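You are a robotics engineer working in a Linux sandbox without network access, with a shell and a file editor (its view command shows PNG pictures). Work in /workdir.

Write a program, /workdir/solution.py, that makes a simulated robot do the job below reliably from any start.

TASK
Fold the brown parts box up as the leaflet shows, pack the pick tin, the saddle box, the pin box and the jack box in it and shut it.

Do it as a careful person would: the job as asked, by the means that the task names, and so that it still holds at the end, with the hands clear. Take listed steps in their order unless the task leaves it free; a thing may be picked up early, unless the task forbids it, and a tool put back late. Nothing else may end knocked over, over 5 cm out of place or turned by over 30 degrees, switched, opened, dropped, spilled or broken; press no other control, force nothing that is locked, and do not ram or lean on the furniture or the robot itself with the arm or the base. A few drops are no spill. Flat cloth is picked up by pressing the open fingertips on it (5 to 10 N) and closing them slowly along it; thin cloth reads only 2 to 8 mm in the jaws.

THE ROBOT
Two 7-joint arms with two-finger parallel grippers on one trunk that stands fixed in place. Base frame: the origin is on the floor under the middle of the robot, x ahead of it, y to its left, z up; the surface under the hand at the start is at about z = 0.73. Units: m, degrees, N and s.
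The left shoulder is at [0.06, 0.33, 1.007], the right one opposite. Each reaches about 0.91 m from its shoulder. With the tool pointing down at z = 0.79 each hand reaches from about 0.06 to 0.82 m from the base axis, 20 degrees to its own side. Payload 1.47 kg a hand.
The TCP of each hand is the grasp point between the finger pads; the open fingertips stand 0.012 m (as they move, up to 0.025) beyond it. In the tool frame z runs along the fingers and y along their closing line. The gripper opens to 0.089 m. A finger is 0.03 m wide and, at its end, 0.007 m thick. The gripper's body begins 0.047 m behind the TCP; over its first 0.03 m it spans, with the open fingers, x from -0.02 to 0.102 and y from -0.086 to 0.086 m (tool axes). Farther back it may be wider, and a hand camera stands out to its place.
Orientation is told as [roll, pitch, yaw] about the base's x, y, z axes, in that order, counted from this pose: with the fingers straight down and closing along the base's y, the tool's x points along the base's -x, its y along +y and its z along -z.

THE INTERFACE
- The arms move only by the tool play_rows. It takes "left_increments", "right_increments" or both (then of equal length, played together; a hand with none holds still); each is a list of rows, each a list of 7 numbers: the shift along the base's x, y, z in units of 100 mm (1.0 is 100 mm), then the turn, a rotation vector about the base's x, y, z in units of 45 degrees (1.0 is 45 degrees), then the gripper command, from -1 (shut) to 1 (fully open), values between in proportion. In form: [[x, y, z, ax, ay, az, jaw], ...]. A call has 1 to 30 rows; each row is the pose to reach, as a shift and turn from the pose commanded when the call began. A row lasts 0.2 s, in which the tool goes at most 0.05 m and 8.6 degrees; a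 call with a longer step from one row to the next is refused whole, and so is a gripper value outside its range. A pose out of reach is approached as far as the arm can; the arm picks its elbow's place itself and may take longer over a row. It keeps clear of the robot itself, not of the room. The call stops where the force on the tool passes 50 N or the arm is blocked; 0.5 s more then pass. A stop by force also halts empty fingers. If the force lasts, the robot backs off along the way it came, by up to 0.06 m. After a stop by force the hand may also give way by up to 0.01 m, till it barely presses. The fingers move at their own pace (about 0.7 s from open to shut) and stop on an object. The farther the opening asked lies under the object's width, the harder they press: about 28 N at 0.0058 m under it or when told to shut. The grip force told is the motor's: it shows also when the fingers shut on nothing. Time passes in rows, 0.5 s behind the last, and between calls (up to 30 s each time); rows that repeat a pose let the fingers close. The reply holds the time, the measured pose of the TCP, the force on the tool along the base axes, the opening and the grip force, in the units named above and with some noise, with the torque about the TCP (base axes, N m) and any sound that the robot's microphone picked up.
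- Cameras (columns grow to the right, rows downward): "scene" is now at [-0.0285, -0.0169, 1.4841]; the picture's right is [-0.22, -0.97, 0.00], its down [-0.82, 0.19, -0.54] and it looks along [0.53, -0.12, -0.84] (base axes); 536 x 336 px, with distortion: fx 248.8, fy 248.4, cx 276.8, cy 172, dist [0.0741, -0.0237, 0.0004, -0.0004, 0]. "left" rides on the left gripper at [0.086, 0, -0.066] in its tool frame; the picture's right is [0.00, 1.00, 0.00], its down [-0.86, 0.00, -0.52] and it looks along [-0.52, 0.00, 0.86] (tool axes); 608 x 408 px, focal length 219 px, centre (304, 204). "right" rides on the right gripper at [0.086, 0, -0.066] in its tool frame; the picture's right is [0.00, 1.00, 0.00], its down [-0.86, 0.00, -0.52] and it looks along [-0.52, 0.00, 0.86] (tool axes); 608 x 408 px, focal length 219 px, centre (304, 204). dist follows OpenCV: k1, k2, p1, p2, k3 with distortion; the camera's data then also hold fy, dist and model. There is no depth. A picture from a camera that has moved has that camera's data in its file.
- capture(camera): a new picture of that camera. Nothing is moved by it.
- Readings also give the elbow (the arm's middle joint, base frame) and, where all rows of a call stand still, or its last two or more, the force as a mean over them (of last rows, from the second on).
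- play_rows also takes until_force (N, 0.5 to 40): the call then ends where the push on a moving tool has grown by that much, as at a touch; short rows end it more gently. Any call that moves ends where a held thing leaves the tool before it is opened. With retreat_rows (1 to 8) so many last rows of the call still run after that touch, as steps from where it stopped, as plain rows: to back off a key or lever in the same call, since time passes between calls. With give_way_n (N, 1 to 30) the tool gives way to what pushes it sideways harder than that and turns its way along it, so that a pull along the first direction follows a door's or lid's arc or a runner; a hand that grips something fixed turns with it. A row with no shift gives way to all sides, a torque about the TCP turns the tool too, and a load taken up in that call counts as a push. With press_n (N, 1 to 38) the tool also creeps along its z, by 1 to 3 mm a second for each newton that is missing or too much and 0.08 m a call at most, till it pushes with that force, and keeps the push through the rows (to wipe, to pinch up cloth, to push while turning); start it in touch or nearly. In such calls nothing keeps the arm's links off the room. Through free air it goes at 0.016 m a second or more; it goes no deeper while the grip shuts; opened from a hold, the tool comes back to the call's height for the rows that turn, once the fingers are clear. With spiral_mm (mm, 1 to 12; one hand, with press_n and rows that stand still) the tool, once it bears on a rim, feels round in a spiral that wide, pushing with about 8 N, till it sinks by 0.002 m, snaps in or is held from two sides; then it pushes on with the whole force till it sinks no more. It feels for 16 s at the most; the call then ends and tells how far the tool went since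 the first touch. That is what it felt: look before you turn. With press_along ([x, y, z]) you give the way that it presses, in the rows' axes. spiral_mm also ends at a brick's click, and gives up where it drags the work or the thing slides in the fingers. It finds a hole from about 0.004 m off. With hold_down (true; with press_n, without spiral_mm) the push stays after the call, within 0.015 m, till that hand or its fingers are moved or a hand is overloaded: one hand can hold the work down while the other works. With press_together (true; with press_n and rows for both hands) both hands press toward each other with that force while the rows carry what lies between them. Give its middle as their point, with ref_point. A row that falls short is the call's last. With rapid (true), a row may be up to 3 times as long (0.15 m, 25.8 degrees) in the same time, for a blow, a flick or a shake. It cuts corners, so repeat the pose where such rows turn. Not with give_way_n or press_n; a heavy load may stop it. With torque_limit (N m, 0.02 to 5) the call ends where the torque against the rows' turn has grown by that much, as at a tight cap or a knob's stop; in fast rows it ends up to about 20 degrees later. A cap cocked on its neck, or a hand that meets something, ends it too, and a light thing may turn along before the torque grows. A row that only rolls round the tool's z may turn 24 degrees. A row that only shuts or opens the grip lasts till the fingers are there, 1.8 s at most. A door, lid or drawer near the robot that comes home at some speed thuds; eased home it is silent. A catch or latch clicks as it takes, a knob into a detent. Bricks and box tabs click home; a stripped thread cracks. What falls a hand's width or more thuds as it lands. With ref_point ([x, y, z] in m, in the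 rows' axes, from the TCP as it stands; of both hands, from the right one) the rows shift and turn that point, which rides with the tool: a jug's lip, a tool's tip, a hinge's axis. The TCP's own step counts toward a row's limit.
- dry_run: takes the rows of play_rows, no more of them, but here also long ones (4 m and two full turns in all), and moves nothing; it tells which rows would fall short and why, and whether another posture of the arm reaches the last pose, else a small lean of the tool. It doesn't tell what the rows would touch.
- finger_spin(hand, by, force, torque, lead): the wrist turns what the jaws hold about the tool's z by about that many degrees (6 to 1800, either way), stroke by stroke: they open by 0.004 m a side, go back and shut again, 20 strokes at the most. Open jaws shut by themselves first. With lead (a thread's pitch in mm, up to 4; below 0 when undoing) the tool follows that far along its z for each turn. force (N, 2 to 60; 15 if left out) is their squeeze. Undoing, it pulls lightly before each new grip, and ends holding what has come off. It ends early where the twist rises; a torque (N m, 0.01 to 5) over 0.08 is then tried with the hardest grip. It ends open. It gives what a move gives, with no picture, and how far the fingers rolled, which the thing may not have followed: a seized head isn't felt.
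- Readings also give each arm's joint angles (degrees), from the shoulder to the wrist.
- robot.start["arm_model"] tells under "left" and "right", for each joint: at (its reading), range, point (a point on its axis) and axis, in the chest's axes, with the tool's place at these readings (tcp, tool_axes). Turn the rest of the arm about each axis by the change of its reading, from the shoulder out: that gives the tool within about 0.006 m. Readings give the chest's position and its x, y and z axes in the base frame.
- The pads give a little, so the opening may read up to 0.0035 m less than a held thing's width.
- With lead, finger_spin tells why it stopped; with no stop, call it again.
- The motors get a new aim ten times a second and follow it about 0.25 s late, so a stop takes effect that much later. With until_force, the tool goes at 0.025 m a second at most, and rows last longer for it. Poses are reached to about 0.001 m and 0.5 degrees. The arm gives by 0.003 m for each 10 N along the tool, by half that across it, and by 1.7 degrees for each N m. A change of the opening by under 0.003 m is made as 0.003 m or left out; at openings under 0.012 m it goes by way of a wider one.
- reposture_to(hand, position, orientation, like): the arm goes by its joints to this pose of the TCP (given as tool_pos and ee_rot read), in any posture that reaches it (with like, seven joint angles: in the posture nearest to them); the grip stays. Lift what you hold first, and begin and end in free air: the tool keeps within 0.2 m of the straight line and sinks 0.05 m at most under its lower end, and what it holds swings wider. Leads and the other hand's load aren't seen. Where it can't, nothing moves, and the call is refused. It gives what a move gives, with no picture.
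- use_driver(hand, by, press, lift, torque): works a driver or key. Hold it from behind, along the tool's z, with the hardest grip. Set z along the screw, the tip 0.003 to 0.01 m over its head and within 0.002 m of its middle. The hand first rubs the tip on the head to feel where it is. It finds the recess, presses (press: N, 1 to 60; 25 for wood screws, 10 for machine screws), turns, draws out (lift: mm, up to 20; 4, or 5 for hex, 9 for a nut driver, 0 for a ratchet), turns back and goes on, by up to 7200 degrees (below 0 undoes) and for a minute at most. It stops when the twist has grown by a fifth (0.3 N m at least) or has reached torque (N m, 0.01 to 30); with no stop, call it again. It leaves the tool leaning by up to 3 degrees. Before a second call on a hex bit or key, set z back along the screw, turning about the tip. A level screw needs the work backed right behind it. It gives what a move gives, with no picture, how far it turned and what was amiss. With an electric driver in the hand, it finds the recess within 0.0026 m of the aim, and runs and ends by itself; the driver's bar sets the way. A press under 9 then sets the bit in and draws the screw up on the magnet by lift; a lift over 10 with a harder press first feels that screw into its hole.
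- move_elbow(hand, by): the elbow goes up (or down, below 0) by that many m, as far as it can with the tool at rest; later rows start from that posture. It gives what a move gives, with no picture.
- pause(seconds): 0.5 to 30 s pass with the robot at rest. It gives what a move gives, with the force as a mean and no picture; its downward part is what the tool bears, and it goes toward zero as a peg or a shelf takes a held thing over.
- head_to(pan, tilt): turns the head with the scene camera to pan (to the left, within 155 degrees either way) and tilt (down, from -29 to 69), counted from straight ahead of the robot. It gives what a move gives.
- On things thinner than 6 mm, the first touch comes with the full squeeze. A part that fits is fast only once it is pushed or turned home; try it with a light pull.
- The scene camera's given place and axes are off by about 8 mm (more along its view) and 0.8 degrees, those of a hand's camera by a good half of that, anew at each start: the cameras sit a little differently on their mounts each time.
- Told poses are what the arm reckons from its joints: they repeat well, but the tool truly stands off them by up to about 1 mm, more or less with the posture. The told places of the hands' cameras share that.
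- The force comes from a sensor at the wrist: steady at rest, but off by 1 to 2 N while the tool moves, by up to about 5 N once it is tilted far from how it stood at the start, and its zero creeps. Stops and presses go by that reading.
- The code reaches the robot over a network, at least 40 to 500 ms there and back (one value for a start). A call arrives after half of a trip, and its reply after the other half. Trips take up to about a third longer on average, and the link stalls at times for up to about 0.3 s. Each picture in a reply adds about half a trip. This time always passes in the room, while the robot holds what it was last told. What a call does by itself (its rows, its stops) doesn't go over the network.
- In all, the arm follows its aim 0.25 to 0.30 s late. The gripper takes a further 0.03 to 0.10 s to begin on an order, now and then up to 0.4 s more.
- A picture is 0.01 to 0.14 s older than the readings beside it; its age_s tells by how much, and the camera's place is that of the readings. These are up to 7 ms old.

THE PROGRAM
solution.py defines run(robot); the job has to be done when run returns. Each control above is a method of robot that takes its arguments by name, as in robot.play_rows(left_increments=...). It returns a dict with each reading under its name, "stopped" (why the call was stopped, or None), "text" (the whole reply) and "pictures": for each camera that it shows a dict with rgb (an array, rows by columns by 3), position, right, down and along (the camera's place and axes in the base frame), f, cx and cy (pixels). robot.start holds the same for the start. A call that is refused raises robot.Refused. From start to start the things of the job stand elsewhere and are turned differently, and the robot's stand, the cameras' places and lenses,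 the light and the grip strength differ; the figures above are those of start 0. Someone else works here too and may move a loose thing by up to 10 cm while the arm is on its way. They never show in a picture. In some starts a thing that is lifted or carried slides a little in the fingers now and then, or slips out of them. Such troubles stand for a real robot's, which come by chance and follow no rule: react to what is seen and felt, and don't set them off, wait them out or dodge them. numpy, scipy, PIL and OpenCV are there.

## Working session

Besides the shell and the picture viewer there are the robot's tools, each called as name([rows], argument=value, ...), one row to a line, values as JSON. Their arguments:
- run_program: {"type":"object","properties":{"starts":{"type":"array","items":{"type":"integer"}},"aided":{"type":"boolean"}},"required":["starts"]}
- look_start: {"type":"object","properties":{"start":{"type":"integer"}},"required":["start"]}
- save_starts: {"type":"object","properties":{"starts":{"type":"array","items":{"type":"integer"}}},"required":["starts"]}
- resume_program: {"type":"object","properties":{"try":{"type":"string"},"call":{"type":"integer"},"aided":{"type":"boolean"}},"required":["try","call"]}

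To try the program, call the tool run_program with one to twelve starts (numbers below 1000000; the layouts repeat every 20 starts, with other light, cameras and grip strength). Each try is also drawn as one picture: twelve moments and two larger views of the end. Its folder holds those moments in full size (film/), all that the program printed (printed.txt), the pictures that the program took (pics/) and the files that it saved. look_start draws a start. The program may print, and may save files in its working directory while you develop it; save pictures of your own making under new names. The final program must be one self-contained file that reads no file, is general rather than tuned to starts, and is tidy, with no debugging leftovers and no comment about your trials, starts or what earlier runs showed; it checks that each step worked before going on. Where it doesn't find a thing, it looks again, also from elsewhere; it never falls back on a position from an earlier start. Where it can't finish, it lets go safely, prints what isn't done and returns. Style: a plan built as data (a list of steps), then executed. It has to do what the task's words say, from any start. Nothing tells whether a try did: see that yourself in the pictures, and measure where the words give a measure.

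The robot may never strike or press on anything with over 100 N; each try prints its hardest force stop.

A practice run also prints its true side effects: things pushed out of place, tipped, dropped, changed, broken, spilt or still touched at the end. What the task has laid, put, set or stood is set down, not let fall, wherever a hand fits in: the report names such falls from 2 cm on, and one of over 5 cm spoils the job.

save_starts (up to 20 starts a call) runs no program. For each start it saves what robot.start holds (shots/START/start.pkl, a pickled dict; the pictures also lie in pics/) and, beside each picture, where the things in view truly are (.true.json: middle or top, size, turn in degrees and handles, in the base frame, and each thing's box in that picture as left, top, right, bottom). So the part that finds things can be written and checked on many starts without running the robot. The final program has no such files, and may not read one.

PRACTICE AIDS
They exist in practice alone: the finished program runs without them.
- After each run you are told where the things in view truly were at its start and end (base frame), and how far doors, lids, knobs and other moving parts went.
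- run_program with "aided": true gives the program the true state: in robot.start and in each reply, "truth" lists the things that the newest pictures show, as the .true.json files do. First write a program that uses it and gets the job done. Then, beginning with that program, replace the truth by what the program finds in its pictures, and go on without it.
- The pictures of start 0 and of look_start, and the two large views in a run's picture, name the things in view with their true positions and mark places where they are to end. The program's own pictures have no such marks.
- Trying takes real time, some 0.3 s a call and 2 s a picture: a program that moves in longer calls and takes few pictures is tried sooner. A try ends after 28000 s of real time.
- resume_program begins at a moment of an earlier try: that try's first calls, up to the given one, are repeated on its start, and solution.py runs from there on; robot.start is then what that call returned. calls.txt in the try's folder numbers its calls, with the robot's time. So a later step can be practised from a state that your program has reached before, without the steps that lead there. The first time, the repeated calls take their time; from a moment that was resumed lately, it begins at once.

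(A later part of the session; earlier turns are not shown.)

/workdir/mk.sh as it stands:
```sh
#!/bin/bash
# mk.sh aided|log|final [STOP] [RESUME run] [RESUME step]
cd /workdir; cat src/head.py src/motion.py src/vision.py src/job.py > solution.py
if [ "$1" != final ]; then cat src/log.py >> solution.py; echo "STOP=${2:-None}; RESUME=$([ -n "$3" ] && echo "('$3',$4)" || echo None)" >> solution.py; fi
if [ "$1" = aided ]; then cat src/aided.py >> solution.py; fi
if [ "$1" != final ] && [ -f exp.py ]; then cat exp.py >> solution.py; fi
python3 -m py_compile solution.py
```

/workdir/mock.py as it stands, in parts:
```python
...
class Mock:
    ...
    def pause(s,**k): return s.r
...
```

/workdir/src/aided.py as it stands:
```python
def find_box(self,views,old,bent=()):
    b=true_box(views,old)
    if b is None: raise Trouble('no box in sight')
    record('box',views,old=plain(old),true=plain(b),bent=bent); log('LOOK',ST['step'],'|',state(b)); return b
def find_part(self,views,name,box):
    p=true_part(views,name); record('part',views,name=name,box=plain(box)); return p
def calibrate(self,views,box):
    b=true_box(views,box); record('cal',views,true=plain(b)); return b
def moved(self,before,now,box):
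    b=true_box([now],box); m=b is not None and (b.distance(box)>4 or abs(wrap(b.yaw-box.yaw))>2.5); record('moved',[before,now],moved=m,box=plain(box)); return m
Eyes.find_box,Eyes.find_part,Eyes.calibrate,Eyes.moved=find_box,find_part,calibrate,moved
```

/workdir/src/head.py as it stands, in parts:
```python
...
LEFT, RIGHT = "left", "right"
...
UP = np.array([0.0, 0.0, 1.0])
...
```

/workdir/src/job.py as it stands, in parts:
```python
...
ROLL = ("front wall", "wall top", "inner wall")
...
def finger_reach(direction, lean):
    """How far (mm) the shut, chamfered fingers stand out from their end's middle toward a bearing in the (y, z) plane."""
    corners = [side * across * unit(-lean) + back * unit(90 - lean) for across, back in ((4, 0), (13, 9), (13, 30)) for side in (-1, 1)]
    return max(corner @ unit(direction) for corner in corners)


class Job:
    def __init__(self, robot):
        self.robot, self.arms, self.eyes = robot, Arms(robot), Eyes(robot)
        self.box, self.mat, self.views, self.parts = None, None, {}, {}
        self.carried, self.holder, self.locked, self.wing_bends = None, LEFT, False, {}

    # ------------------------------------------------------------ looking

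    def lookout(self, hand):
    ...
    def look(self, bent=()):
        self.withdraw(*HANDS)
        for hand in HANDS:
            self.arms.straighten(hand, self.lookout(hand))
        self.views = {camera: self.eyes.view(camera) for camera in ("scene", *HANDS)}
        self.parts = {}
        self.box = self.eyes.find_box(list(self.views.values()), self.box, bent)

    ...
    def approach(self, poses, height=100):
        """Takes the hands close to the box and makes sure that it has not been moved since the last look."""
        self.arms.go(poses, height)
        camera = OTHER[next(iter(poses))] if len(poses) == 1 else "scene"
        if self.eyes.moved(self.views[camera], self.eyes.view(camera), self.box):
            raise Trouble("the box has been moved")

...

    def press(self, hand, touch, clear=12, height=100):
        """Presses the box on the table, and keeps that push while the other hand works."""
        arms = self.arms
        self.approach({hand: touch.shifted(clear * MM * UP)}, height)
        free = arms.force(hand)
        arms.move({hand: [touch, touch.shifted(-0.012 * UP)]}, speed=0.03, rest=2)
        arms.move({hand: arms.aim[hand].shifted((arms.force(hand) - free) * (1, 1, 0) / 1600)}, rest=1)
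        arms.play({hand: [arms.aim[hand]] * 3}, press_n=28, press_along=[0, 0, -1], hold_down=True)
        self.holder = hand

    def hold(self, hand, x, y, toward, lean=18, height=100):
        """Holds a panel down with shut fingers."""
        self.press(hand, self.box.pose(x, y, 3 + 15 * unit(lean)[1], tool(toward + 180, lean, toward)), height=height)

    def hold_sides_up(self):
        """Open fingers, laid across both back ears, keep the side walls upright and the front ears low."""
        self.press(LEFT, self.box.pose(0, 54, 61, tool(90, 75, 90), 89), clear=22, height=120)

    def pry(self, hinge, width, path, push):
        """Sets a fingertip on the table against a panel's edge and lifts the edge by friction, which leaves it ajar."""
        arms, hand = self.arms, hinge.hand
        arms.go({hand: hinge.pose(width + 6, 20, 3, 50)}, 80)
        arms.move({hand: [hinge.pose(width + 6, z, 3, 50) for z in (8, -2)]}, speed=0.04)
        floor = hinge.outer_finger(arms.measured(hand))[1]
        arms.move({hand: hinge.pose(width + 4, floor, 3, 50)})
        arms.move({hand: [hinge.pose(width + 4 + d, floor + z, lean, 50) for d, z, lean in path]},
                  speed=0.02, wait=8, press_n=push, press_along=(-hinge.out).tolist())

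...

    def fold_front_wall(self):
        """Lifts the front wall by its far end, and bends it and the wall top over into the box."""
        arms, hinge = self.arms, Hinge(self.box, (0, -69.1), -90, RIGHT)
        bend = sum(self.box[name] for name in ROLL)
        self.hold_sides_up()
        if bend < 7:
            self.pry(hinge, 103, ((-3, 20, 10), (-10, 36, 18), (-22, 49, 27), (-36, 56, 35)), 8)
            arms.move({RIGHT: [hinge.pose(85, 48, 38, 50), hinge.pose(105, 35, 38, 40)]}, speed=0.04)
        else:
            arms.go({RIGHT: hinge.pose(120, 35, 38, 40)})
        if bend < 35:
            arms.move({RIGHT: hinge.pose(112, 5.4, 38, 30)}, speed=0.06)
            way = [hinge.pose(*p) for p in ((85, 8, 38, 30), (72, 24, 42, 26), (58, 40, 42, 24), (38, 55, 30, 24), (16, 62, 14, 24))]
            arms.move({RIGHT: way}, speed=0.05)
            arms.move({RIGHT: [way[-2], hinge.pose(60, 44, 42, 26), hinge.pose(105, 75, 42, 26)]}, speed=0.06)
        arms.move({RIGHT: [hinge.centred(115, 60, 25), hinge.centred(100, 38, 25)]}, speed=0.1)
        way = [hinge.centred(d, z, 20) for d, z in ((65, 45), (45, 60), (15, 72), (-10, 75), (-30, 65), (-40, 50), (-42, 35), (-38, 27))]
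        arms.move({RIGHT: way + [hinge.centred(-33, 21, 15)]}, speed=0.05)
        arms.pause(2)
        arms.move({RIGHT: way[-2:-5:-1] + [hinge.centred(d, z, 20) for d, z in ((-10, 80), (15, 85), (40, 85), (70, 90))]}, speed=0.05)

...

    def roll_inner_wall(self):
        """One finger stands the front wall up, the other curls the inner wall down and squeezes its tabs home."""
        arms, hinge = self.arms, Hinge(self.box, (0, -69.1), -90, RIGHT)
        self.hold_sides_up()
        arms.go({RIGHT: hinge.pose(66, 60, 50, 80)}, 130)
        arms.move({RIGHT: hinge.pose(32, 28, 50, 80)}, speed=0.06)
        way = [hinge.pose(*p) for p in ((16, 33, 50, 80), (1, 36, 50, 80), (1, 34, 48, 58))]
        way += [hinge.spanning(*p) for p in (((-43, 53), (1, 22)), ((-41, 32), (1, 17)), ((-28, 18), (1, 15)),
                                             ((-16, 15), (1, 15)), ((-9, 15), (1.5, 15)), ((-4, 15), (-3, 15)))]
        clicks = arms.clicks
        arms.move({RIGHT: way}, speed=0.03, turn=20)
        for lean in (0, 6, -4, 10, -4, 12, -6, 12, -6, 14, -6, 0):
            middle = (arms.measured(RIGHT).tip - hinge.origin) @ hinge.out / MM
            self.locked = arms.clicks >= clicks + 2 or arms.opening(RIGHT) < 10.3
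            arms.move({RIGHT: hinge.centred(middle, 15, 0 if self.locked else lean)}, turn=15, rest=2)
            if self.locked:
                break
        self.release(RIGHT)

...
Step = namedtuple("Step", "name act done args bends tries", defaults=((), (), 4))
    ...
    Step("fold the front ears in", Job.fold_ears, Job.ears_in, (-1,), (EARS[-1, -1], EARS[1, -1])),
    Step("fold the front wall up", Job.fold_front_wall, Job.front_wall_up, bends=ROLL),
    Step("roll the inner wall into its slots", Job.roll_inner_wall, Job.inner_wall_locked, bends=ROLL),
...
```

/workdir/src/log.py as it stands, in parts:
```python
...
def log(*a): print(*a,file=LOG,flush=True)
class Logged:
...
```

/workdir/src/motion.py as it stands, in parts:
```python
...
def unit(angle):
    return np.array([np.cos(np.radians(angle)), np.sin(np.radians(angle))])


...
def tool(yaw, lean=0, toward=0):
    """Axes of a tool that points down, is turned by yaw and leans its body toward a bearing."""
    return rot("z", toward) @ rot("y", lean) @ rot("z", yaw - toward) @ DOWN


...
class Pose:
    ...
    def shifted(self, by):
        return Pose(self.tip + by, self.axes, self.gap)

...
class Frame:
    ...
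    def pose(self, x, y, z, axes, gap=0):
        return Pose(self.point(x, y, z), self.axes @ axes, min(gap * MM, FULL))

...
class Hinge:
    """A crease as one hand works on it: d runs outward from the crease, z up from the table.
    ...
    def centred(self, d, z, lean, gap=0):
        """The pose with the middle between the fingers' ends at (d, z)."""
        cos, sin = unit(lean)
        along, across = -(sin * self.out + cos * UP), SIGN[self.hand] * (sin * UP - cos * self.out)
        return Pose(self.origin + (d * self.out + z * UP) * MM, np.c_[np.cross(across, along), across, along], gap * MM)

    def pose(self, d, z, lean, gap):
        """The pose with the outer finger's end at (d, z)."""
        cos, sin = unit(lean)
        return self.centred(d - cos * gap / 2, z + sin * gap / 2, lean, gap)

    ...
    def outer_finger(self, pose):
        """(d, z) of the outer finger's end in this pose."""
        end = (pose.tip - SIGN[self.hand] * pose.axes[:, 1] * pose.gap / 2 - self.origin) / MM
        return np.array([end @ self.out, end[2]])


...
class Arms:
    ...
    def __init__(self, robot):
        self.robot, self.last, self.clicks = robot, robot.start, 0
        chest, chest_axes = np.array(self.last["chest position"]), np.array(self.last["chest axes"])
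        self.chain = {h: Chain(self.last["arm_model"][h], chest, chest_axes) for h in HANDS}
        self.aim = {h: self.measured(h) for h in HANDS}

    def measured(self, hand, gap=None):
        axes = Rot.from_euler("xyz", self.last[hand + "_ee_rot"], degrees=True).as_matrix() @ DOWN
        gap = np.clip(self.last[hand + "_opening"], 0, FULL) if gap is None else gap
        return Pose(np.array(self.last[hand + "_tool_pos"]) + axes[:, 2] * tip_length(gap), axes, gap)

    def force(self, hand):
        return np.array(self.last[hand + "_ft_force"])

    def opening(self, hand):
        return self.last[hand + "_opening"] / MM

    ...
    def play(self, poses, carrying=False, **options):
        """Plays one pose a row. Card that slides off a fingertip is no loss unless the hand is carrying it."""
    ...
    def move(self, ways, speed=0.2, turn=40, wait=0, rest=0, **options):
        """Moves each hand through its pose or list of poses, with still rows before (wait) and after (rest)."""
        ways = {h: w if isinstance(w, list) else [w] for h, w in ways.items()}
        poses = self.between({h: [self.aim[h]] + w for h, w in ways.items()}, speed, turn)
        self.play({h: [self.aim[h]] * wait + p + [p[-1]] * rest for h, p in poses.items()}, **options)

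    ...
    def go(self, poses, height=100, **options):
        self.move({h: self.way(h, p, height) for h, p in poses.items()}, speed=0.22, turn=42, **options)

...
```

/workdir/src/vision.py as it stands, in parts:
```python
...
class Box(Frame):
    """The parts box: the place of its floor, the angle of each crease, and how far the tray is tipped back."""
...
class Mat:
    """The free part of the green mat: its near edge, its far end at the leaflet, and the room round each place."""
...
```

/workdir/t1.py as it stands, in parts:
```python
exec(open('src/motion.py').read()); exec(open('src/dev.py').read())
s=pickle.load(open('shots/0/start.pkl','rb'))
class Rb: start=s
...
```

```bash
cd /workdir && sed -n '/^== fold the front wall/,$p' runs/061_start1/log.txt | head -60 | cut -c1-200; ls runs/061_start1/film
```

```text
== fold the front wall up (after call 187)
#188 358.9 hold_sides_up/press/approach/go   
     l q=[-2, 26, 7, 134, 87, 72, -160] p=[446.9, 83.5, 815.8] f=[0.6, 0.1, 0.5] o=88.7 
     T LS=84 LBE=77 RBE=76 [447, 18, 732, 0.0, 0]
#190 361.7 fold_front_wall/hold_sides_up/press   
     l q=[-2, 32, 7, 132, 88, 71, -163] p=[448.9, 83.9, 786.9] f=[-1.0, 2.3, 14.6] o=91.5 
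     T LS=92 RS=92 LBE=74 RBE=69 [446, 18, 732, 0.0, 0]
#191 362.9 fold_front_wall/hold_sides_up/press   
     l q=[-2, 32, 7, 132, 88, 72, -163] p=[448.7, 84.0, 787.0] f=[0.5, 0.1, 13.0] o=90.8 
#192 364.3 fold_front_wall/hold_sides_up/press ['press_n', 'press_along', 'hold_down']  
     l q=[-2, 32, 7, 132, 88, 72, -164] p=[448.8, 83.5, 786.3] f=[-0.7, 1.0, 27.6] o=92.5 
#193 366.6 fold_front_wall/pry/go   
     r q=[7, 14, 19, 138, -4, 28, 28] p=[445.5, -136.3, 773.9] f=[-0.2, 0.4, 0.2] o=50.3 
#194 368.2 fold_front_wall/pry   
     r q=[8, 17, 17, 138, -6, 25, 30] p=[446.6, -136.2, 753.7] f=[0.0, -0.5, 2.5] o=50.3 
#195 369.2 fold_front_wall/pry   
     r q=[8, 17, 17, 138, -6, 25, 30] p=[446.2, -134.0, 753.9] f=[-0.3, 0.3, 0.4] o=50.3 
#196 375.8 fold_front_wall/pry ['press_n', 'press_along']  
     r q=[-17, 11, 41, 139, 56, 30, -26] p=[446.2, -85.3, 819.3] f=[0.4, 1.2, 1.2] o=49.6 
     T WT=8 IW=-2 [447, 19, 732, 0.0, 0]
#197 378.6 fold_front_wall   
     r q=[-25, 13, 37, 142, 59, 36, -41] p=[445.4, -155.3, 795.9] f=[0.5, 1.3, 1.3] o=39.4 
#198 380.0 fold_front_wall   
     r q=[-25, 19, 35, 141, 60, 32, -46] p=[445.6, -166.5, 763.9] f=[0.5, 1.6, 1.2] o=29.9 
#199 384.0 fold_front_wall   
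     r q=[2, 12, 29, 135, 14, 29, 20] p=[446.3, -62.6, 818.5] f=[0.0, -1.8, -0.3] o=24.1 
     T LBE=84 RBE=82 FW=1 WT=94 IW=11 BW=3 [448, 34, 734, 0.0, 2]
#200 387.0 fold_front_wall   
     r q=[-28, 6, 36, 142, 60, 45, -42] p=[445.4, -163.2, 832.2] f=[0.3, 1.9, 1.3] o=26.9 
     T WT=46 IW=1 BW=0 [448, 34, 732, 0.0, 0]
#201 388.8 fold_front_wall   
     r q=[-20, 10, 37, 143, 42, 27, -22] p=[445.6, -161.5, 789.9] f=[0.2, 0.9, 1.0] o=0.0 
#202 394.3 fold_front_wall   
     r q=[7, 22, 28, 132, 8, 21, 25] p=[446.3, -24.5, 773.9] f=[-0.3, 0.7, 0.7] o=0.0 
#203 397.1 <module>/fold_front_wall/pause ['seconds']  
     l q=[-2, 32, 7, 132, 88, 71, -165] p=[450.7, 85.3, 783.5] f=[0.8, 2.4, 26.7] o=92.5 
     r q=[7, 22, 28, 132, 8, 21, 25] p=[446.8, -24.5, 774.4] f=[0.0, 0.7, 0.8] o=0.0 
#204 401.8 fold_front_wall   
     r q=[-14, 2, 36, 140, 33, 34, -5] p=[445.7, -129.3, 842.3] f=[-0.2, 0.9, 1.0] o=0.0 
#205 403.1 look/withdraw   
     l q=[-3, 25, 7, 135, 87, 72, -159] p=[445.4, 84.9, 822.5] f=[0.4, 0.3, 0.5] o=88.7 
     T LS=88 RS=88 LBE=77 RBE=76 [444, 33, 732, 0.0, 0]
#206 407.7 look/withdraw/go   
     l q=[-10, 0, 1, 118, 22, 68, -18] p=[517.7, 327.3, 973.0] f=[0.5, 0.0, 0.2] o=0.0 
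     r q=[-18, 0, 29, 119, 24, 60, -1] p=[517.6, -170.6, 972.0] f=[-0.4, 0.7, 1.0] o=0.0 
#207 409.5 <module>/look/straighten ['hand', 'position', 'orientation', 'like']  
     r q=[-18, 0, 29, 119, 23, 60, 0] p=[517.4, -169.9, 973.0] f=[0.1, 0.9, 0.8] o=0.0 
LOOK fold the front wall up | (444,33,-0) LS=88 WT=46 RS=88
#211 415.1 hold_sides_up/press/approach/go   
     l q=[-7, 26, 9, 135, 84, 72, -160] p=[445.6, 98.6, 816.0] f=[0.4, 0.4, 0.5] o=88.7 
#213 418.0 fold_front_wall/hold_sides_up/press   
     l q=[-7, 32, 9, 132, 85, 71, -163] p=[447.7, 98.6, 789.5] f=[0.2, 1.6, 18.9] o=90.1 
     T LS=92 RS=92 RBE=71 [444, 33, 732, -1.0, 0]
#214 419.1 fold_front_wall/hold_sides_up/press   
     l q=[-7, 32, 9, 132, 85, 71, -163] p=[447.9, 98.7, 789.5] f=[-0.4, 1.3, 18.2] o=89.8 
#215 420.6 fold_front_wall/hold_sides_up/press ['press_n', 'press_along', 'hold_down']  
     l q=[-7, 32, 9, 132, 85, 71, -164] p=[449.0, 97.7, 788.8] f=[-0.6, 0.4, 26.5] o=90.4 
#216 422.8 fold_front_wall/go   
     r q=[-16, 11, 28, 142, 61, 37, -42] p=[443.0, -155.2, 796.1] f=[0.3, 1.7, 1.8] o=40.1 
#217 424.4 fold_front_wall   
00_226s.png
01_255s.png
02_269s.png
03_300s.png
04_333s.png
05_354s.png
06_376s.png
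07_410s.png
08_446s.png
09_480s.png
10_508s.png
11_515s.png
```

```bash
cd /workdir && python3 - <<'E'
import pickle
d=pickle.load(open('shots/0/start.pkl','rb')); print(d['arm_model']['left']['range'])
s=open('src/job.py').read()
old=s[s.index("    def fold_front_wall(self"):s.index("    def roll_inner_wall(")]
new='''    def lift_front_wall(self):
        """Gets a finger under the inner wall's end and raises the front wall by it, so that it stays ajar."""
        arms, hinge = self.arms, Hinge(self.box, (0, -69.1), -90, RIGHT)
        self.hold_sides_up()
        if self.inner_wall_height() < 14:
            self.pry(hinge, 103, ((-3, 20, 10), (-10, 36, 18), (-22, 49, 27), (-36, 56, 35)), 11)
            arms.move({RIGHT: [hinge.pose(85, 48, 38, 50), hinge.pose(110, 35, 38, 40)]}, speed=0.04)
        else:
            arms.go({RIGHT: hinge.pose(120, 35, 38, 40)})
        arms.move({RIGHT: hinge.pose(112, 3.6, 38, 30)}, speed=0.06)
        way = [hinge.pose(*p) for p in ((92, 3.6, 38, 30), (72, 24, 42, 26), (58, 40, 42, 24), (38, 55, 30, 24), (16, 62, 14, 24))]
        arms.move({RIGHT: way}, speed=0.05)
        arms.move({RIGHT: [way[-2], hinge.pose(60, 44, 42, 26), hinge.pose(105, 75, 42, 26)]}, speed=0.06)

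    def inner_wall_height(self):
        return on_inner_wall([self.box[name] for name in ROLL], 47)[1]

    def fold_front_wall(self):
        """Shut fingers push the front wall upright by the inner wall, and go on to curl that into the box."""
        arms, hinge = self.arms, Hinge(self.box, (0, -69.1), -90, RIGHT)
        front, top, inner = (self.box[name] for name in ROLL)

        def behind(angles, along, lean, clear=0):
            total = sum(angles)
            d, z = on_inner_wall(angles, along) + (1.5 + finger_reach(total + 90, lean) + clear) * unit(total - 90)
            return hinge.centred(d, max(z, 6), lean)

        way = [behind((a, top + 6, inner), 27, 22) for a in np.linspace(front, 90, 5)]
        way += [behind((90, a, inner), 32, 20) for a in np.linspace(top + 6, max(top + 6, 94), 4)[1:]]
        way += [behind((90, 94, a), 36, 15) for a in np.linspace(inner, max(inner, 62), 4)[1:]]
        self.hold_sides_up()
        arms.go({RIGHT: behind((front, top, inner), 65, 22, 14)}, 130)
        arms.move({RIGHT: [behind((front, top, inner), 27, 22, 10)] + way}, speed=0.04)
        arms.pause(2)
        arms.move({RIGHT: way[-2:3:-1] + [hinge.centred(d, z, 20) for d, z in ((15, 90), (70, 95))]}, speed=0.05)

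    def front_wall_up(self):
        return self.locked or (self.box["front wall"] > 30 and sum(self.box[name] for name in ROLL) > 105)

'''
s=s.replace(old,new)
s=s.replace('''class Job:''','''def on_inner_wall(angles, along):
    """(d, z) at the front wall's crease of a point so far (mm) along the inner wall, for the three creases' angles."""
    return sum(length * unit(angle) for length, angle in zip((49, 6.9, along), np.cumsum(angles))) + (0, 1.5)


class Job:''')
s=s.replace('''    Step("fold the front wall up"''','''    Step("lift the front wall", Job.lift_front_wall, lambda job: job.inner_wall_height() > 35, bends=ROLL),
    Step("fold the front wall up"''')
open('src/job.py','w').write(s)
E
./mk.sh aided 14 059_start1 11
```

```text
[[-175.0, 175.0], [-116.0, 118.0], [-175.0, 175.0], [-3.0, 181.0], [-175.0, 175.0], [-95.0, 178.0], [-175.0, 175.0]]
```

resume_program(try="059_start1", call=183, aided=true)

```text
start 1: the program ran to its end; ended at 548 s after 88 calls; force stops 0; side effects: none; picture: runs/062_start1/film.png
truly, at the start (base frame, m): brown parts box middle [0.481, 0.037, 0.732], turned -60.0 degrees; pick tin middle [0.571, -0.25, 0.738], turned -93.0 degrees; brown parts box inside top [0.483, 0.038, 0.733], turned -60.0 degrees; saddle box middle [0.619, -0.321, 0.738], turned -168.0 degrees; pin box middle [0.548, -0.131, 0.738], turned 57.0 degrees; jack box middle [0.715, -0.15, 0.739], turned 170.0 degrees; brown parts box left side middle [0.425, 0.133, 0.732], turned to -0.0 degrees (shut 90.0, open 0.0); brown parts box left back ear middle [0.506, 0.18, 0.732], turned to -0.0 degrees (shut 90.0, open 0.0); thumb nut middle [0.608, -0.622, 0.896], turned -90.0 degrees; brown parts box left front ear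 middle [0.343, 0.085, 0.732], turned to -0.0 degrees (shut 90.0, open 0.0); brown parts box back wall middle [0.562, 0.084, 0.732], turned to -0.1 degrees (shut 90.0, open 0.0); brown parts box front wall middle [0.4, -0.01, 0.732], turned to -0.0 degrees (shut 90.0, open 0.0); thumb nut middle [0.664, -0.622, 0.896], turned -90.0 degrees; brown parts box wall top middle [0.376, -0.025, 0.732], turned to 0.0 degrees (shut 90.0, open 0.0); brown parts box left lid wing middle [0.59, 0.217, 0.731], turned to 0.0 degrees (shut 90.0, open 0.0); brown parts box inner wall middle [0.353, -0.038, 0.732], turned to 0.0 degrees (shut 90.0, open 0.0)
truly, at the end (base frame, m): brown parts box middle [0.443, 0.017, 0.732], turned 0.0 degrees; pick tin middle [0.471, -0.344, 0.738], turned -90.0 degrees; brown parts box inside top [0.443, 0.018, 0.733], turned 0.0 degrees; saddle box middle [0.619, -0.321, 0.738], turned -168.0 degrees; pin box middle [0.381, -0.346, 0.738], turned 90.0 degrees; jack box middle [0.381, -0.435, 0.739], turned 180.0 degrees; brown parts box inner wall middle [0.442, -0.118, 0.758], turned to 0.4 degrees (shut 90.0, open 0.0); brown parts box right front ear middle [0.501, -0.056, 0.757], turned to 76.5 degrees (shut 90.0, open 0.0); brown parts box lid flap middle [0.444, 0.283, 0.731], turned to -0.0 degrees (shut 90.0, open 0.0); brown parts box wall top middle [0.442, -0.103, 0.735], turned to 58.0 degrees (shut 90.0, open 0.0); brown parts box front wall middle [0.442, -0.077, 0.732], turned to -0.3 degrees (shut 90.0, open 0.0); brown parts box right lid wing middle [0.544, 0.201, 0.732], turned to 0.3 degrees (shut 90.0, open 0.0); brown parts box left front ear middle [0.384, -0.056, 0.757], turned to 76.5 degrees (shut 90.0, open 0.0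); brown parts box lid middle [0.444, 0.199, 0.732], turned to 0.1 degrees (shut 90.0, open 0.0); folded teal t-shirt middle [0.633, 0.483, 0.761], turned -89.0 degrees; brown parts box right side middle [0.53, 0.016, 0.756], turned to 88.2 degrees (shut 90.0, open 0.0)
truly, parts that move: brown parts box left side turns from 90 (shut) to 0 (open) degrees: -0 at the start, -0 to 92.2 on the way, 88.1 at the end; brown parts box left back ear turns from 90 (shut) to 0 (open) degrees: -0 at the start, -0 to 77 on the way, 61.2 at the end; brown parts box left front ear turns from 90 (shut) to 0 (open) degrees: -0 at the start, -0 to 76.7 on the way, 76.5 at the end; brown parts box back wall turns from 90 (shut) to 0 (open) degrees: -0.1 at the start, -0.1 to 9.4 on the way, -0 at the end; brown parts box front wall turns from 90 (shut) to 0 (open) degrees: -0 at the start, -1.3 to 6.5 on the way, -0.3 at the end; brown parts box wall top turns from 90 (shut) to 0 (open) degrees: 0 at the start, 0 to 111.4 on the way, 58 at the end; brown parts box left lid wing turns from 90 (shut) to 0 (open) degrees: 0 at the start, 0 to 0.2 on the way, 0.2 at the end; brown parts box inner wall turns from 90 (shut) to 0 (open) degrees: 0 at the start, -0.8 to 12.7 on the way, 0.4 at the end
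FAILED fold the front wall up
sim 546 calls 271
```

```bash
cd /workdir && cat > lg.sh <<'E'
#!/bin/bash
# lg.sh RUN [from-pattern] [lines]: compact log
f=$(ls -d /workdir/runs/$(printf %03d $1)_*)/log.txt
sed -n "/^== ${2:-}/,\$p" $f | grep -vE "look/|withdraw|straighten" | awk '/^#/{h=$0; sub(/^#[0-9]+ [0-9.]+ /,"",h); n=$1; next} /^     [lr] q=/{ if(h!="") {match($0,/f=\[[^]]*\] o=[0-9.-]*/); printf "%s %s %s %s\n", n, substr(h,1,70), $1, substr($0,RSTART,RLENGTH)}; h=""; next} {print}' | cut -c1-170 | head -${3:-80}
E
chmod +x lg.sh; ./lg.sh 62 lift 90
```

```text
== lift the front wall (after call 187)
#188 hold_sides_up/press/approach/go    l f=[0.5, 0.1, 0.7] o=88.4
     T LS=84 LBE=77 RBE=76 [447, 18, 732, 0.0, 0]
#190 lift_front_wall/hold_sides_up/press    l f=[-0.3, 1.8, 13.5] o=90.8
     T LS=92 RS=92 LBE=74 RBE=69 [447, 18, 732, 0.0, 0]
#191 lift_front_wall/hold_sides_up/press    l f=[0.2, 0.5, 13.3] o=90.8
#192 lift_front_wall/hold_sides_up/press ['press_n', 'press_along', 'hold_d l f=[-1.5, 1.6, 26.5] o=92.1
#193 lift_front_wall/pry/go    r f=[0.0, 0.1, 0.4] o=50.3
#194 lift_front_wall/pry    r f=[-2.2, -0.7, 5.1] o=50.3
#195 lift_front_wall/pry    r f=[-0.1, -0.2, 0.4] o=50.3
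#196 lift_front_wall/pry ['press_n', 'press_along']   r f=[0.9, -1.0, 1.8] o=50.0
     T WT=74 IW=13 [447, 19, 732, -1.0, 0]
#197 lift_front_wall    r f=[0.7, 1.6, 1.3] o=41.5
     T WT=36 IW=1 [447, 19, 732, -1.0, 0]
#198 lift_front_wall    r f=[1.0, 1.5, 2.2] o=29.6
     T WT=27 IW=-1 [447, 19, 732, -1.0, 0]
#199 lift_front_wall    r f=[-0.1, -1.9, 0.8] o=24.1
     T RS=90 FW=6 WT=111 IW=8 BW=6 [447, 20, 738, -1.0, 6]
#200 lift_front_wall    r f=[0.5, 1.8, 1.3] o=26.9
     T FW=1 WT=56 IW=2 BW=1 [447, 19, 733, -1.0, 1]
     T LS=88 RS=88 LBE=68 RBE=67 [445, 19, 732, 0.0, 0]
LOOK lift the front wall | (445,19,-0) LS=88 LBE=68 WT=56 RS=88 RBE=67
== fold the front wall up (after call 206)
#207 hold_sides_up/press/approach/go    l f=[0.6, 0.3, 0.4] o=88.7
#209 fold_front_wall/hold_sides_up/press    l f=[-0.5, 2.9, 13.3] o=89.8
     T LS=92 RS=92 RBE=62 [445, 19, 732, 0.0, 0]
#210 fold_front_wall/hold_sides_up/press    l f=[0.2, 0.7, 13.8] o=89.1
#211 fold_front_wall/hold_sides_up/press ['press_n', 'press_along', 'hold_d l f=[-1.0, 0.9, 28.2] o=90.8
#212 fold_front_wall/go    r f=[0.1, 0.7, 1.3] o=0.0
#213 fold_front_wall    r f=[-0.1, 0.8, 1.0] o=0.0
#214 fold_front_wall    r f=[0.3, 0.7, 0.7] o=0.0
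#215 <module>/fold_front_wall/pause ['seconds']   l f=[-0.2, 0.8, 27.2] o=90.4
#216 fold_front_wall    r f=[0.0, 1.2, 1.1] o=0.0
     T LS=88 RS=88 LBE=63 [444, 19, 732, 0.0, 0]
LOOK fold the front wall up | (444,19,-0) LBE=63 RBE=62
#223 hold_sides_up/press/approach/go    l f=[0.6, 0.4, 0.5] o=88.4
#225 fold_front_wall/hold_sides_up/press    l f=[-0.5, 3.5, 10.3] o=88.7
     T LS=92 RS=91 LBE=61 RBE=56 [444, 19, 731, 0.0, 0]
#226 fold_front_wall/hold_sides_up/press    l f=[0.7, 1.9, 9.1] o=88.4
#227 fold_front_wall/hold_sides_up/press ['press_n', 'press_along', 'hold_d l f=[-3.2, 3.8, 29.0] o=90.1
     T RBE=54 [444, 19, 732, 0.0, 0]
#228 fold_front_wall/go    r f=[0.3, 1.0, 1.5] o=0.0
#229 fold_front_wall    r f=[0.0, 0.9, 0.9] o=0.0
#230 fold_front_wall    r f=[0.0, 0.8, 0.8] o=0.0
#231 <module>/fold_front_wall/pause ['seconds']   l f=[-2.1, 3.1, 28.3] o=90.1
#232 fold_front_wall    r f=[-0.5, 0.7, 1.1] o=0.0
     T LS=88 RS=88 RBE=60 [443, 19, 732, 0.0, 0]
LOOK fold the front wall up | (443,19,-0) 
#240 hold_sides_up/press/approach/go    l f=[0.5, 0.5, 0.2] o=88.7
#242 fold_front_wall/hold_sides_up/press    l f=[-0.1, 3.6, 8.9] o=88.7
     T LS=92 RS=91 LBE=59 RBE=55 [444, 18, 732, 0.0, 0]
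#243 fold_front_wall/hold_sides_up/press    l f=[0.5, 2.5, 8.6] o=88.7
#244 fold_front_wall/hold_sides_up/press ['press_n', 'press_along', 'hold_d l f=[-1.6, 3.2, 26.2] o=90.1
#245 fold_front_wall/go    r f=[0.6, 1.0, 1.0] o=0.0
#246 fold_front_wall    r f=[0.0, 1.0, 1.1] o=0.0
     T LS=87 RS=86 WT=58 BW=9 [444, 19, 743, 0.0, 9]
#247 fold_front_wall    r f=[0.0, 0.5, 1.1] o=0.0
#248 <module>/fold_front_wall/pause ['seconds']   l f=[-0.9, 6.2, 28.6] o=89.1
#249 fold_front_wall    r f=[0.0, 0.9, 0.9] o=0.0
     T RS=88 LBE=61 RBE=60 BW=-0 [444, 18, 732, 0.0, 0]
LOOK fold the front wall up | (444,18,-0) 
#256 hold_sides_up/press/approach/go    l f=[0.3, 0.5, 0.2] o=88.7
#258 fold_front_wall/hold_sides_up/press    l f=[-0.9, 3.6, 11.6] o=89.1
     T LS=92 RS=91 LBE=58 RBE=54 [443, 17, 732, 0.0, 0]
#259 fold_front_wall/hold_sides_up/press    l f=[0.5, 2.2, 10.1] o=88.7
#260 fold_front_wall/hold_sides_up/press ['press_n', 'press_along', 'hold_d l f=[-1.8, 2.7, 27.2] o=89.8
#261 fold_front_wall/go    r f=[0.1, 1.1, 1.2] o=0.0
#262 fold_front_wall    r f=[0.0, 0.6, 0.9] o=0.0
     T LS=89 RS=88 BW=6 [443, 17, 739, 0.0, 6]
#263 fold_front_wall    r f=[-0.1, 0.7, 0.7] o=0.0
#264 <module>/fold_front_wall/pause ['seconds']   l f=[-0.3, 4.8, 26.9] o=89.1
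#265 fold_front_wall    r f=[0.1, 0.6, 0.8] o=0.0
     T LBE=61 RBE=60 BW=-0 [443, 17, 732, 0.0, 0]
LOOK fold the front wall up | (443,17,-0) 
```

```bash
cd /workdir
python3 - <<'E'
s=open('src/job.py').read()
old=s[s.index("    def press(self"):s.index("    def pry(")]
new='''    def hold(self, hand, x, y, toward, lean=18, height=100):
        """Presses the card on the table with shut fingers, and keeps that push while the other hand works."""
        arms = self.arms
        touch = self.box.pose(x, y, 3 + 15 * unit(lean)[1], tool(toward + 180, lean, toward))
        self.approach({hand: touch.shifted(0.012 * UP)}, height)
        free = arms.force(hand)
        arms.move({hand: [touch, touch.shifted(-0.014 * UP)]}, speed=0.03, rest=2)
        arms.move({hand: arms.aim[hand].shifted((arms.force(hand) - free) * (1, 1, 0) / 1600)}, rest=1)
        arms.play({hand: [arms.aim[hand]] * 3}, press_n=28, press_along=[0, 0, -1], hold_down=True)
        self.holder = hand

'''
s=s.replace(old,new)
old=s[s.index("    def lift_front_wall(self"):s.index("    def roll_inner_wall(")]
new='''    def front_hinge(self):
        return Hinge(self.box, (0, -69.1), -90, RIGHT)

    def inner_wall_end(self):
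        return on_inner_wall([self.box[name] for name in ROLL], 47)

    def pry_inner_wall(self):
        """Lifts the inner wall by its end, which bends the crease on top of the front wall."""
        hinge = self.front_hinge()
        self.hold(LEFT, 0, 18, 90)
        self.pry(hinge, 103, ((-3, 20, 10), (-10, 36, 18), (-22, 49, 27), (-34, 54, 35)), 12)
        self.arms.move({RIGHT: [hinge.pose(85, 48, 38, 50), hinge.pose(110, 45, 38, 50)]}, speed=0.04)

    def crease_wall_top(self):
        """Overbends that crease first, so that the wall top comes down on the ears instead of shoving them inward."""
        arms, hinge, (d, z) = self.arms, self.front_hinge(), self.inner_wall_end()
        low = np.clip(z - 22, 6, 24)
        way = [hinge.centred(*point, 25) for point in ((d + 32, low), (max(d - 5, 66), low), (58, max(low, 19)), (46, 24), (35, 22))]
        self.hold(LEFT, 0, 18, 90)
        arms.go({RIGHT: way[0]})
        arms.move({RIGHT: way[1:]}, speed=0.04)
        arms.pause(3)
        arms.move({RIGHT: [way[-2], hinge.centred(95, 30, 25)]}, speed=0.04)

    def fold_front_wall(self):
        """Shut fingers push the front wall upright by the inner wall, and go on to curl that into the box."""
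        arms, hinge = self.arms, self.front_hinge()
        front, top, inner = (self.box[name] for name in ROLL)

        def behind(angles, along, lean, clear=0):
            total = sum(angles)
            d, z = on_inner_wall(angles, along) + (1.5 + finger_reach(total + 90, lean) + clear) * unit(total - 90)
            return hinge.centred(d, max(z, 6), lean)

        way = [behind((a, top + 12, inner), 30, 22) for a in np.linspace(front, 82, 5)]
        way += [behind((88, 96, a), 36, 15) for a in np.linspace(inner, max(inner, 62), 4)]
        self.hold(LEFT, 0, 18, 90)
        arms.go({RIGHT: behind((front, top, inner), 30, 22, 18)}, 130)
        arms.move({RIGHT: way}, speed=0.03)
        arms.pause(2)
        arms.move({RIGHT: way[-2:3:-1] + [hinge.centred(d, z, 20) for d, z in ((15, 90), (70, 95))]}, speed=0.05)

    def front_wall_up(self):
        return self.locked or (self.box["front wall"] > 30 and sum(self.box[name] for name in ROLL) > 105)

'''
s=s.replace(old,new)
s=s.replace('''        arms, hinge = self.arms, Hinge(self.box, (0, -69.1), -90, RIGHT)
        self.hold_sides_up()''','''        arms, hinge = self.arms, self.front_hinge()
        self.hold(LEFT, 0, 18, 90)''')
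s=s.replace('''    Step("lift the front wall", Job.lift_front_wall, lambda job: job.inner_wall_height() > 35, bends=ROLL),
''','''    Step("lift the inner wall's end", Job.pry_inner_wall, lambda job: job.inner_wall_end()[1] > 20, bends=ROLL),
    Step("crease the wall top", Job.crease_wall_top, lambda job: job.box["wall top"] + job.box["inner wall"] > 52, bends=ROLL),
''')
open('src/job.py','w').write(s)
E
./mk.sh aided 15 059_start1 11
```

```text
(no output)
```

resume_program(try="059_start1", call=183, aided=true)

```text
start 1: the program ran to its end; ended at 630 s after 133 calls; force stops 0; side effects: none; picture: runs/063_start1/film.png
truly, at the start (base frame, m): brown parts box middle [0.481, 0.037, 0.732], turned -60.0 degrees; pick tin middle [0.571, -0.25, 0.738], turned -93.0 degrees; brown parts box inside top [0.483, 0.038, 0.733], turned -60.0 degrees; saddle box middle [0.619, -0.321, 0.738], turned -168.0 degrees; pin box middle [0.548, -0.131, 0.738], turned 57.0 degrees; jack box middle [0.715, -0.15, 0.739], turned 170.0 degrees; brown parts box left side middle [0.425, 0.133, 0.732], turned to -0.0 degrees (shut 90.0, open 0.0); brown parts box left back ear middle [0.506, 0.18, 0.732], turned to -0.0 degrees (shut 90.0, open 0.0); thumb nut middle [0.608, -0.622, 0.896], turned -90.0 degrees; brown parts box left front ear middle [0.343, 0.085, 0.732], turned to -0.0 degrees (shut 90.0, open 0.0); brown parts box back wall middle [0.562, 0.084, 0.732], turned to -0.1 degrees (shut 90.0, open 0.0); brown parts box front wall middle [0.4, -0.01, 0.732], turned to -0.0 degrees (shut 90.0, open 0.0); thumb nut middle [0.664, -0.622, 0.896], turned -90.0 degrees; brown parts box wall top middle [0.376, -0.025, 0.732], turned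 to 0.0 degrees (shut 90.0, open 0.0); brown parts box left lid wing middle [0.59, 0.217, 0.731], turned to 0.0 degrees (shut 90.0, open 0.0); brown parts box inner wall middle [0.353, -0.038, 0.732], turned to 0.0 degrees (shut 90.0, open 0.0)
truly, at the end (base frame, m): brown parts box middle [0.43, 0.03, 0.731], turned -1.0 degrees; pick tin middle [0.471, -0.344, 0.738], turned -90.0 degrees; brown parts box inside top [0.43, 0.032, 0.733], turned -1.0 degrees; saddle box middle [0.619, -0.321, 0.738], turned -168.0 degrees; pin box middle [0.381, -0.346, 0.738], turned 90.0 degrees; jack box middle [0.381, -0.435, 0.739], turned 180.0 degrees; brown parts box inner wall middle [0.427, -0.098, 0.761], turned to 3.8 degrees (shut 90.0, open 0.0); brown parts box right front ear middle [0.489, -0.044, 0.759], turned to 76.2 degrees (shut 90.0, open 0.0); brown parts box lid flap middle [0.436, 0.297, 0.732], turned to -0.0 degrees (shut 90.0, open 0.0); brown parts box wall top middle [0.427, -0.089, 0.735], turned to 68.3 degrees (shut 90.0, open 0.0); brown parts box front wall middle [0.428, -0.063, 0.732], turned to 0.2 degrees (shut 90.0, open 0.0); brown parts box right lid wing middle [0.534, 0.213, 0.732], turned to 0.3 degrees (shut 90.0, open 0.0); brown parts box left front ear middle [0.367, -0.041, 0.759], turned to 76.2 degrees (shut 90.0, open 0.0); brown parts box lid middle [0.434, 0.213, 0.732], turned to -0.0 degrees (shut 90.0, open 0.0); folded teal t-shirt middle [0.633, 0.483, 0.761], turned -89.0 degrees; brown parts box right side middle [0.519, 0.028, 0.756], turned to 84.4 degrees (shut 90.0, open 0.0)
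truly, parts that move: brown parts box left side turns from 90 (shut) to 0 (open) degrees: -0 at the start, -0 to 84 on the way, 84 at the end; brown parts box left back ear turns from 90 (shut) to 0 (open) degrees: -0 at the start, -0 to 77 on the way, 76.8 at the end; brown parts box left front ear turns from 90 (shut) to 0 (open) degrees: -0 at the start, -0 to 81.8 on the way, 76.2 at the end; brown parts box back wall turns from 90 (shut) to 0 (open) degrees: -0.1 at the start, -0.1 to 0.2 on the way, 0 at the end; brown parts box front wall turns from 90 (shut) to 0 (open) degrees: -0 at the start, -0 to 7.6 on the way, 0.2 at the end; brown parts box wall top turns from 90 (shut) to 0 (open) degrees: 0 at the start, -0.1 to 121.2 on the way, 68.3 at the end; brown parts box left lid wing turns from 90 (shut) to 0 (open) degrees: 0 at the start, 0 to 0 on the way, 0 at the end; brown parts box inner wall turns from 90 (shut) to 0 (open) degrees: 0 at the start, 0 to 15.8 on the way, 3.8 at the end
FAILED fold the front wall up
sim 629 calls 316
```

```bash
cd /workdir && ./lg.sh 63 lift 200 | grep -vE "hold" | head -80
```

```text
== lift the inner wall's end (after call 187)
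     T LS=84 LBE=77 RBE=76 [447, 18, 732, 0.0, 0]
#193 pry_inner_wall/pry/go    r f=[0.0, 0.9, 0.3] o=50.3
#194 pry_inner_wall/pry    r f=[-2.5, -0.7, 4.5] o=50.3
#195 pry_inner_wall/pry    r f=[0.2, 0.0, 0.2] o=50.3
#196 pry_inner_wall/pry ['press_n', 'press_along']   r f=[0.6, 1.3, 1.4] o=50.3
#197 pry_inner_wall    r f=[0.5, 1.9, 1.6] o=50.3
LOOK lift the inner wall's end | (444,20,-0) 
#209 pry_inner_wall/pry/go    r f=[-0.2, 0.3, 0.1] o=50.0
#210 pry_inner_wall/pry    r f=[-0.7, -0.6, 3.3] o=50.0
#211 pry_inner_wall/pry    r f=[0.0, 0.0, 0.3] o=50.0
#212 pry_inner_wall/pry ['press_n', 'press_along']   r f=[0.3, 1.1, 1.3] o=50.0
#213 pry_inner_wall    r f=[0.7, 1.4, 1.5] o=50.0
LOOK lift the inner wall's end | (442,22,-1) 
#226 pry_inner_wall/pry/go    r f=[0.0, 0.2, 0.6] o=50.3
#227 pry_inner_wall/pry    r f=[-3.2, -1.1, 6.4] o=50.7
#228 pry_inner_wall/pry    r f=[0.2, 0.4, 0.1] o=50.3
#229 pry_inner_wall/pry ['press_n', 'press_along']   r f=[-0.5, -1.5, 5.2] o=49.3
     T WT=71 IW=16 [444, 23, 731, -1.0, 0]
#230 pry_inner_wall    r f=[0.5, 1.8, 1.5] o=49.0
     T WT=34 IW=4 [444, 23, 731, -1.0, 0]
LOOK lift the inner wall's end | (440,24,-1) WT=33 IW=4
== crease the wall top (after call 237)
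#243 crease_wall_top/go    r f=[0.2, 0.9, 1.2] o=0.0
#244 crease_wall_top    r f=[0.7, -4.0, 2.9] o=0.0
     T LFE=82 RFE=82 FW=8 WT=121 IW=9 [442, 23, 731, -1.0, 0]
#245 <module>/crease_wall_top/pause ['seconds']   l f=[-2.6, 1.7, 28.6] o=0.0
#246 crease_wall_top    r f=[0.1, 1.1, 1.3] o=0.0
     T LFE=76 RFE=76 FW=1 WT=68 IW=4 [442, 23, 731, -1.0, 0]
LOOK crease the wall top | (438,25,-1) WT=68
== fold the front wall up (after call 253)
#259 fold_front_wall/go    r f=[0.5, 0.9, 1.2] o=0.0
#260 fold_front_wall    r f=[-0.3, 0.6, 0.7] o=0.0
#261 fold_front_wall    r f=[-0.2, 0.3, 0.8] o=0.0
#262 <module>/fold_front_wall/pause ['seconds']   l f=[-1.1, -0.2, 27.4] o=0.0
#263 fold_front_wall    r f=[0.2, 0.8, 0.9] o=0.0
LOOK fold the front wall up | (436,26,-1) 
#275 fold_front_wall/go    r f=[0.4, 1.0, 1.3] o=0.0
#276 fold_front_wall    r f=[0.2, 0.7, 1.0] o=0.0
#277 fold_front_wall    r f=[0.2, 0.9, 0.9] o=0.0
#278 <module>/fold_front_wall/pause ['seconds']   l f=[-0.7, 0.2, 27.5] o=0.0
#279 fold_front_wall    r f=[0.0, 0.6, 0.6] o=0.0
LOOK fold the front wall up | (435,28,-1) 
#291 fold_front_wall/go    r f=[0.1, 1.1, 1.2] o=0.0
#292 fold_front_wall    r f=[-0.2, 0.3, 0.1] o=0.0
#293 fold_front_wall    r f=[0.2, 0.9, 0.8] o=0.0
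#294 <module>/fold_front_wall/pause ['seconds']   l f=[-1.4, -0.3, 28.7] o=0.0
#295 fold_front_wall    r f=[0.0, 1.2, 0.5] o=0.0
LOOK fold the front wall up | (432,30,-1) 
#306 fold_front_wall/go    r f=[0.0, 0.8, 1.2] o=0.0
#307 fold_front_wall    r f=[-0.2, 0.0, 0.5] o=0.0
#308 fold_front_wall    r f=[0.1, 0.5, 0.7] o=0.0
#309 <module>/fold_front_wall/pause ['seconds']   l f=[-1.2, 1.3, 28.4] o=0.0
#310 fold_front_wall    r f=[-0.2, 0.9, 0.6] o=0.0
LOOK fold the front wall up | (430,30,-1) 
```

```bash
cd /workdir
cat > exp.py <<'E'
def run(robot):
    robot=Logged(robot)
    d=pickle.load(open('/workdir/runs/059_start1/step11.pkl','rb')); job=Job(robot)
    job.box=Box(*d['box']); job.mat=Mat.__new__(Mat); job.mat.__dict__.update(d['mat']); job.look()
    arms=job.arms; hinge=job.front_hinge(); job.hold(LEFT,0,18,90); w=103
    def tip(): return round(on_inner_wall([KNOWN.get(n,0) for n in ROLL],47)[1]-1.5,1)
    for lean,depth,push in ((3,0,12),(3,0,8),(3,-1.5,12),(0,-1.5,12),(0,0,12),(0,-1.5,9),(0,-3,12),(0,-3,16),(3,0,12),(0,-1.5,12)):
        arms.go({RIGHT:hinge.pose(w+6,20,lean,50)},30)
        arms.move({RIGHT:[hinge.pose(w+6,z,lean,50) for z in (8,-2)]},speed=.04)
        floor=hinge.outer_finger(arms.measured(RIGHT))[1]
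        arms.move({RIGHT:hinge.pose(w+4,floor+depth,lean,50)})
        arms.move({RIGHT:[hinge.pose(w+4,floor,lean,50),hinge.pose(w+3,floor+9,lean,50)]},speed=.02,wait=8,press_n=push,press_along=(-hinge.out).tolist())
        print(lean,depth,push,'floor %.1f'%floor,'finger',hinge.outer_finger(arms.measured(RIGHT)),'card',tip(),'f',arms.force(RIGHT),'o %.1f'%arms.opening(RIGHT))
        arms.move({RIGHT:hinge.pose(w+12,12,lean,50)},speed=.04)
E
./mk.sh aided
```

```text
(no output)
```

resume_program(try="059_start1", call=183, aided=true)

```text
start 1: the program ran to its end; ended at 461 s after 59 calls; force stops 0; side effects: parts box is still touched; picture: runs/064_start1/film.png
truly, at the start (base frame, m): brown parts box middle [0.481, 0.037, 0.732], turned -60.0 degrees; pick tin middle [0.571, -0.25, 0.738], turned -93.0 degrees; brown parts box inside top [0.483, 0.038, 0.733], turned -60.0 degrees; saddle box middle [0.619, -0.321, 0.738], turned -168.0 degrees; pin box middle [0.548, -0.131, 0.738], turned 57.0 degrees; jack box middle [0.715, -0.15, 0.739], turned 170.0 degrees; brown parts box left side middle [0.425, 0.133, 0.732], turned to -0.0 degrees (shut 90.0, open 0.0); brown parts box left back ear middle [0.506, 0.18, 0.732], turned to -0.0 degrees (shut 90.0, open 0.0); thumb nut middle [0.608, -0.622, 0.896], turned -90.0 degrees; brown parts box left front ear middle [0.343, 0.085, 0.732], turned to -0.0 degrees (shut 90.0, open 0.0); brown parts box back wall middle [0.562, 0.084, 0.732], turned to -0.1 degrees (shut 90.0, open 0.0); brown parts box front wall middle [0.4, -0.01, 0.732], turned to -0.0 degrees (shut 90.0, open 0.0); thumb nut middle [0.664, -0.622, 0.896], turned -90.0 degrees; brown parts box wall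 top middle [0.376, -0.025, 0.732], turned to 0.0 degrees (shut 90.0, open 0.0); brown parts box left lid wing middle [0.59, 0.217, 0.731], turned to 0.0 degrees (shut 90.0, open 0.0); brown parts box inner wall middle [0.353, -0.038, 0.732], turned to 0.0 degrees (shut 90.0, open 0.0)
truly, at the end (base frame, m): brown parts box middle [0.448, 0.019, 0.731], turned -1.0 degrees; pick tin middle [0.471, -0.344, 0.738], turned -90.0 degrees; brown parts box inside top [0.448, 0.021, 0.733], turned -1.0 degrees; saddle box middle [0.619, -0.321, 0.738], turned -168.0 degrees; pin box middle [0.381, -0.346, 0.738], turned 90.0 degrees; jack box middle [0.381, -0.435, 0.739], turned 180.0 degrees; brown parts box inner wall middle [0.447, -0.13, 0.732], turned to -0.1 degrees (shut 90.0, open 0.0); brown parts box wall top middle [0.447, -0.102, 0.732], turned to 0.1 degrees (shut 90.0, open 0.0); brown parts box back wall middle [0.449, 0.113, 0.731], turned to 0.2 degrees (shut 90.0, open 0.0); brown parts box front wall middle [0.447, -0.074, 0.731], turned to -0.0 degrees (shut 90.0, open 0.0); brown parts box left back ear middle [0.387, 0.092, 0.759], turned to 76.9 degrees (shut 90.0, open 0.0); brown parts box right back ear middle [0.512, 0.091, 0.758], turned to 75.4 degrees (shut 90.0, open 0.0); brown parts box left side middle [0.359, 0.02, 0.756], turned to 83.7 degrees (shut 90.0, open 0.0); brown parts box right side middle [0.537, 0.018, 0.756], turned to 84.1 degrees (shut 90.0, open 0.0); brown parts box right front ear middle [0.508, -0.054, 0.759], turned to 76.4 degrees (shut 90.0, open 0.0); brown parts box left front ear middle [0.387, -0.053, 0.759], turned to 76.3 degrees (shut 90.0, open 0.0)
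truly, parts that move: brown parts box left side turns from 90 (shut) to 0 (open) degrees: -0 at the start, -0 to 83.7 on the way, 83.7 at the end; brown parts box left back ear turns from 90 (shut) to 0 (open) degrees: -0 at the start, -0 to 77 on the way, 76.9 at the end; brown parts box left front ear turns from 90 (shut) to 0 (open) degrees: -0 at the start, -0 to 76.4 on the way, 76.3 at the end; brown parts box back wall turns from 90 (shut) to 0 (open) degrees: -0.1 at the start, -0.1 to 0.2 on the way, 0.2 at the end; brown parts box front wall turns from 90 (shut) to 0 (open) degrees: -0 at the start, -0.1 to 3.6 on the way, -0 at the end; brown parts box wall top turns from 90 (shut) to 0 (open) degrees: 0 at the start, -0.1 to 4.1 on the way, 0.1 at the end; brown parts box left lid wing turns from 90 (shut) to 0 (open) degrees: 0 at the start, 0 to 0 on the way, 0 at the end; brown parts box inner wall turns from 90 (shut) to 0 (open) degrees: 0 at the start, -0.2 to 4 on the way, -0.1 at the end
3 0 12 floor -0.0 finger [73.   8.5] card 0.0 f [-0.2  0.4  0. ] o 49.0
3 0 8 floor 0.0 finger [101.8   8.8] card 8.5 f [ 0.1 -7.   0.3] o 50.3
3 -1.5 12 floor 0.2 finger [100.5   9.3] card 11.8 f [  0.6 -11.1   0.6] o 50.7
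0 -1.5 12 floor 1.6 finger [65.  11.8] card 0.0 f [-0.4  0.1 -0.2] o 49.0
0 0 12 floor 1.1 finger [72.3  9. ] card 0.0 f [-0.1 -0.1 -0.3] o 49.0
0 -1.5 9 floor 1.4 finger [80.5 11.6] card 0.0 f [0.  0.3 0.2] o 49.0
0 -3 12 floor 1.1 finger [100.6   8.7] card 8.9 f [-0.3 -9.9  0.9] o 50.7
0 -3 16 floor 1.9 finger [55.3 11.7] card 0.0 f [0.  0.1 0.1] o 49.0
3 0 12 floor 0.1 finger [100.3   8.3] card 8.2 f [  0.4 -11.1   0.9] o 51.3
0 -1.5 12 floor 1.4 finger [65.  10.9] card 0.0 f [-0.3  0.2  0. ] o 49.0
```

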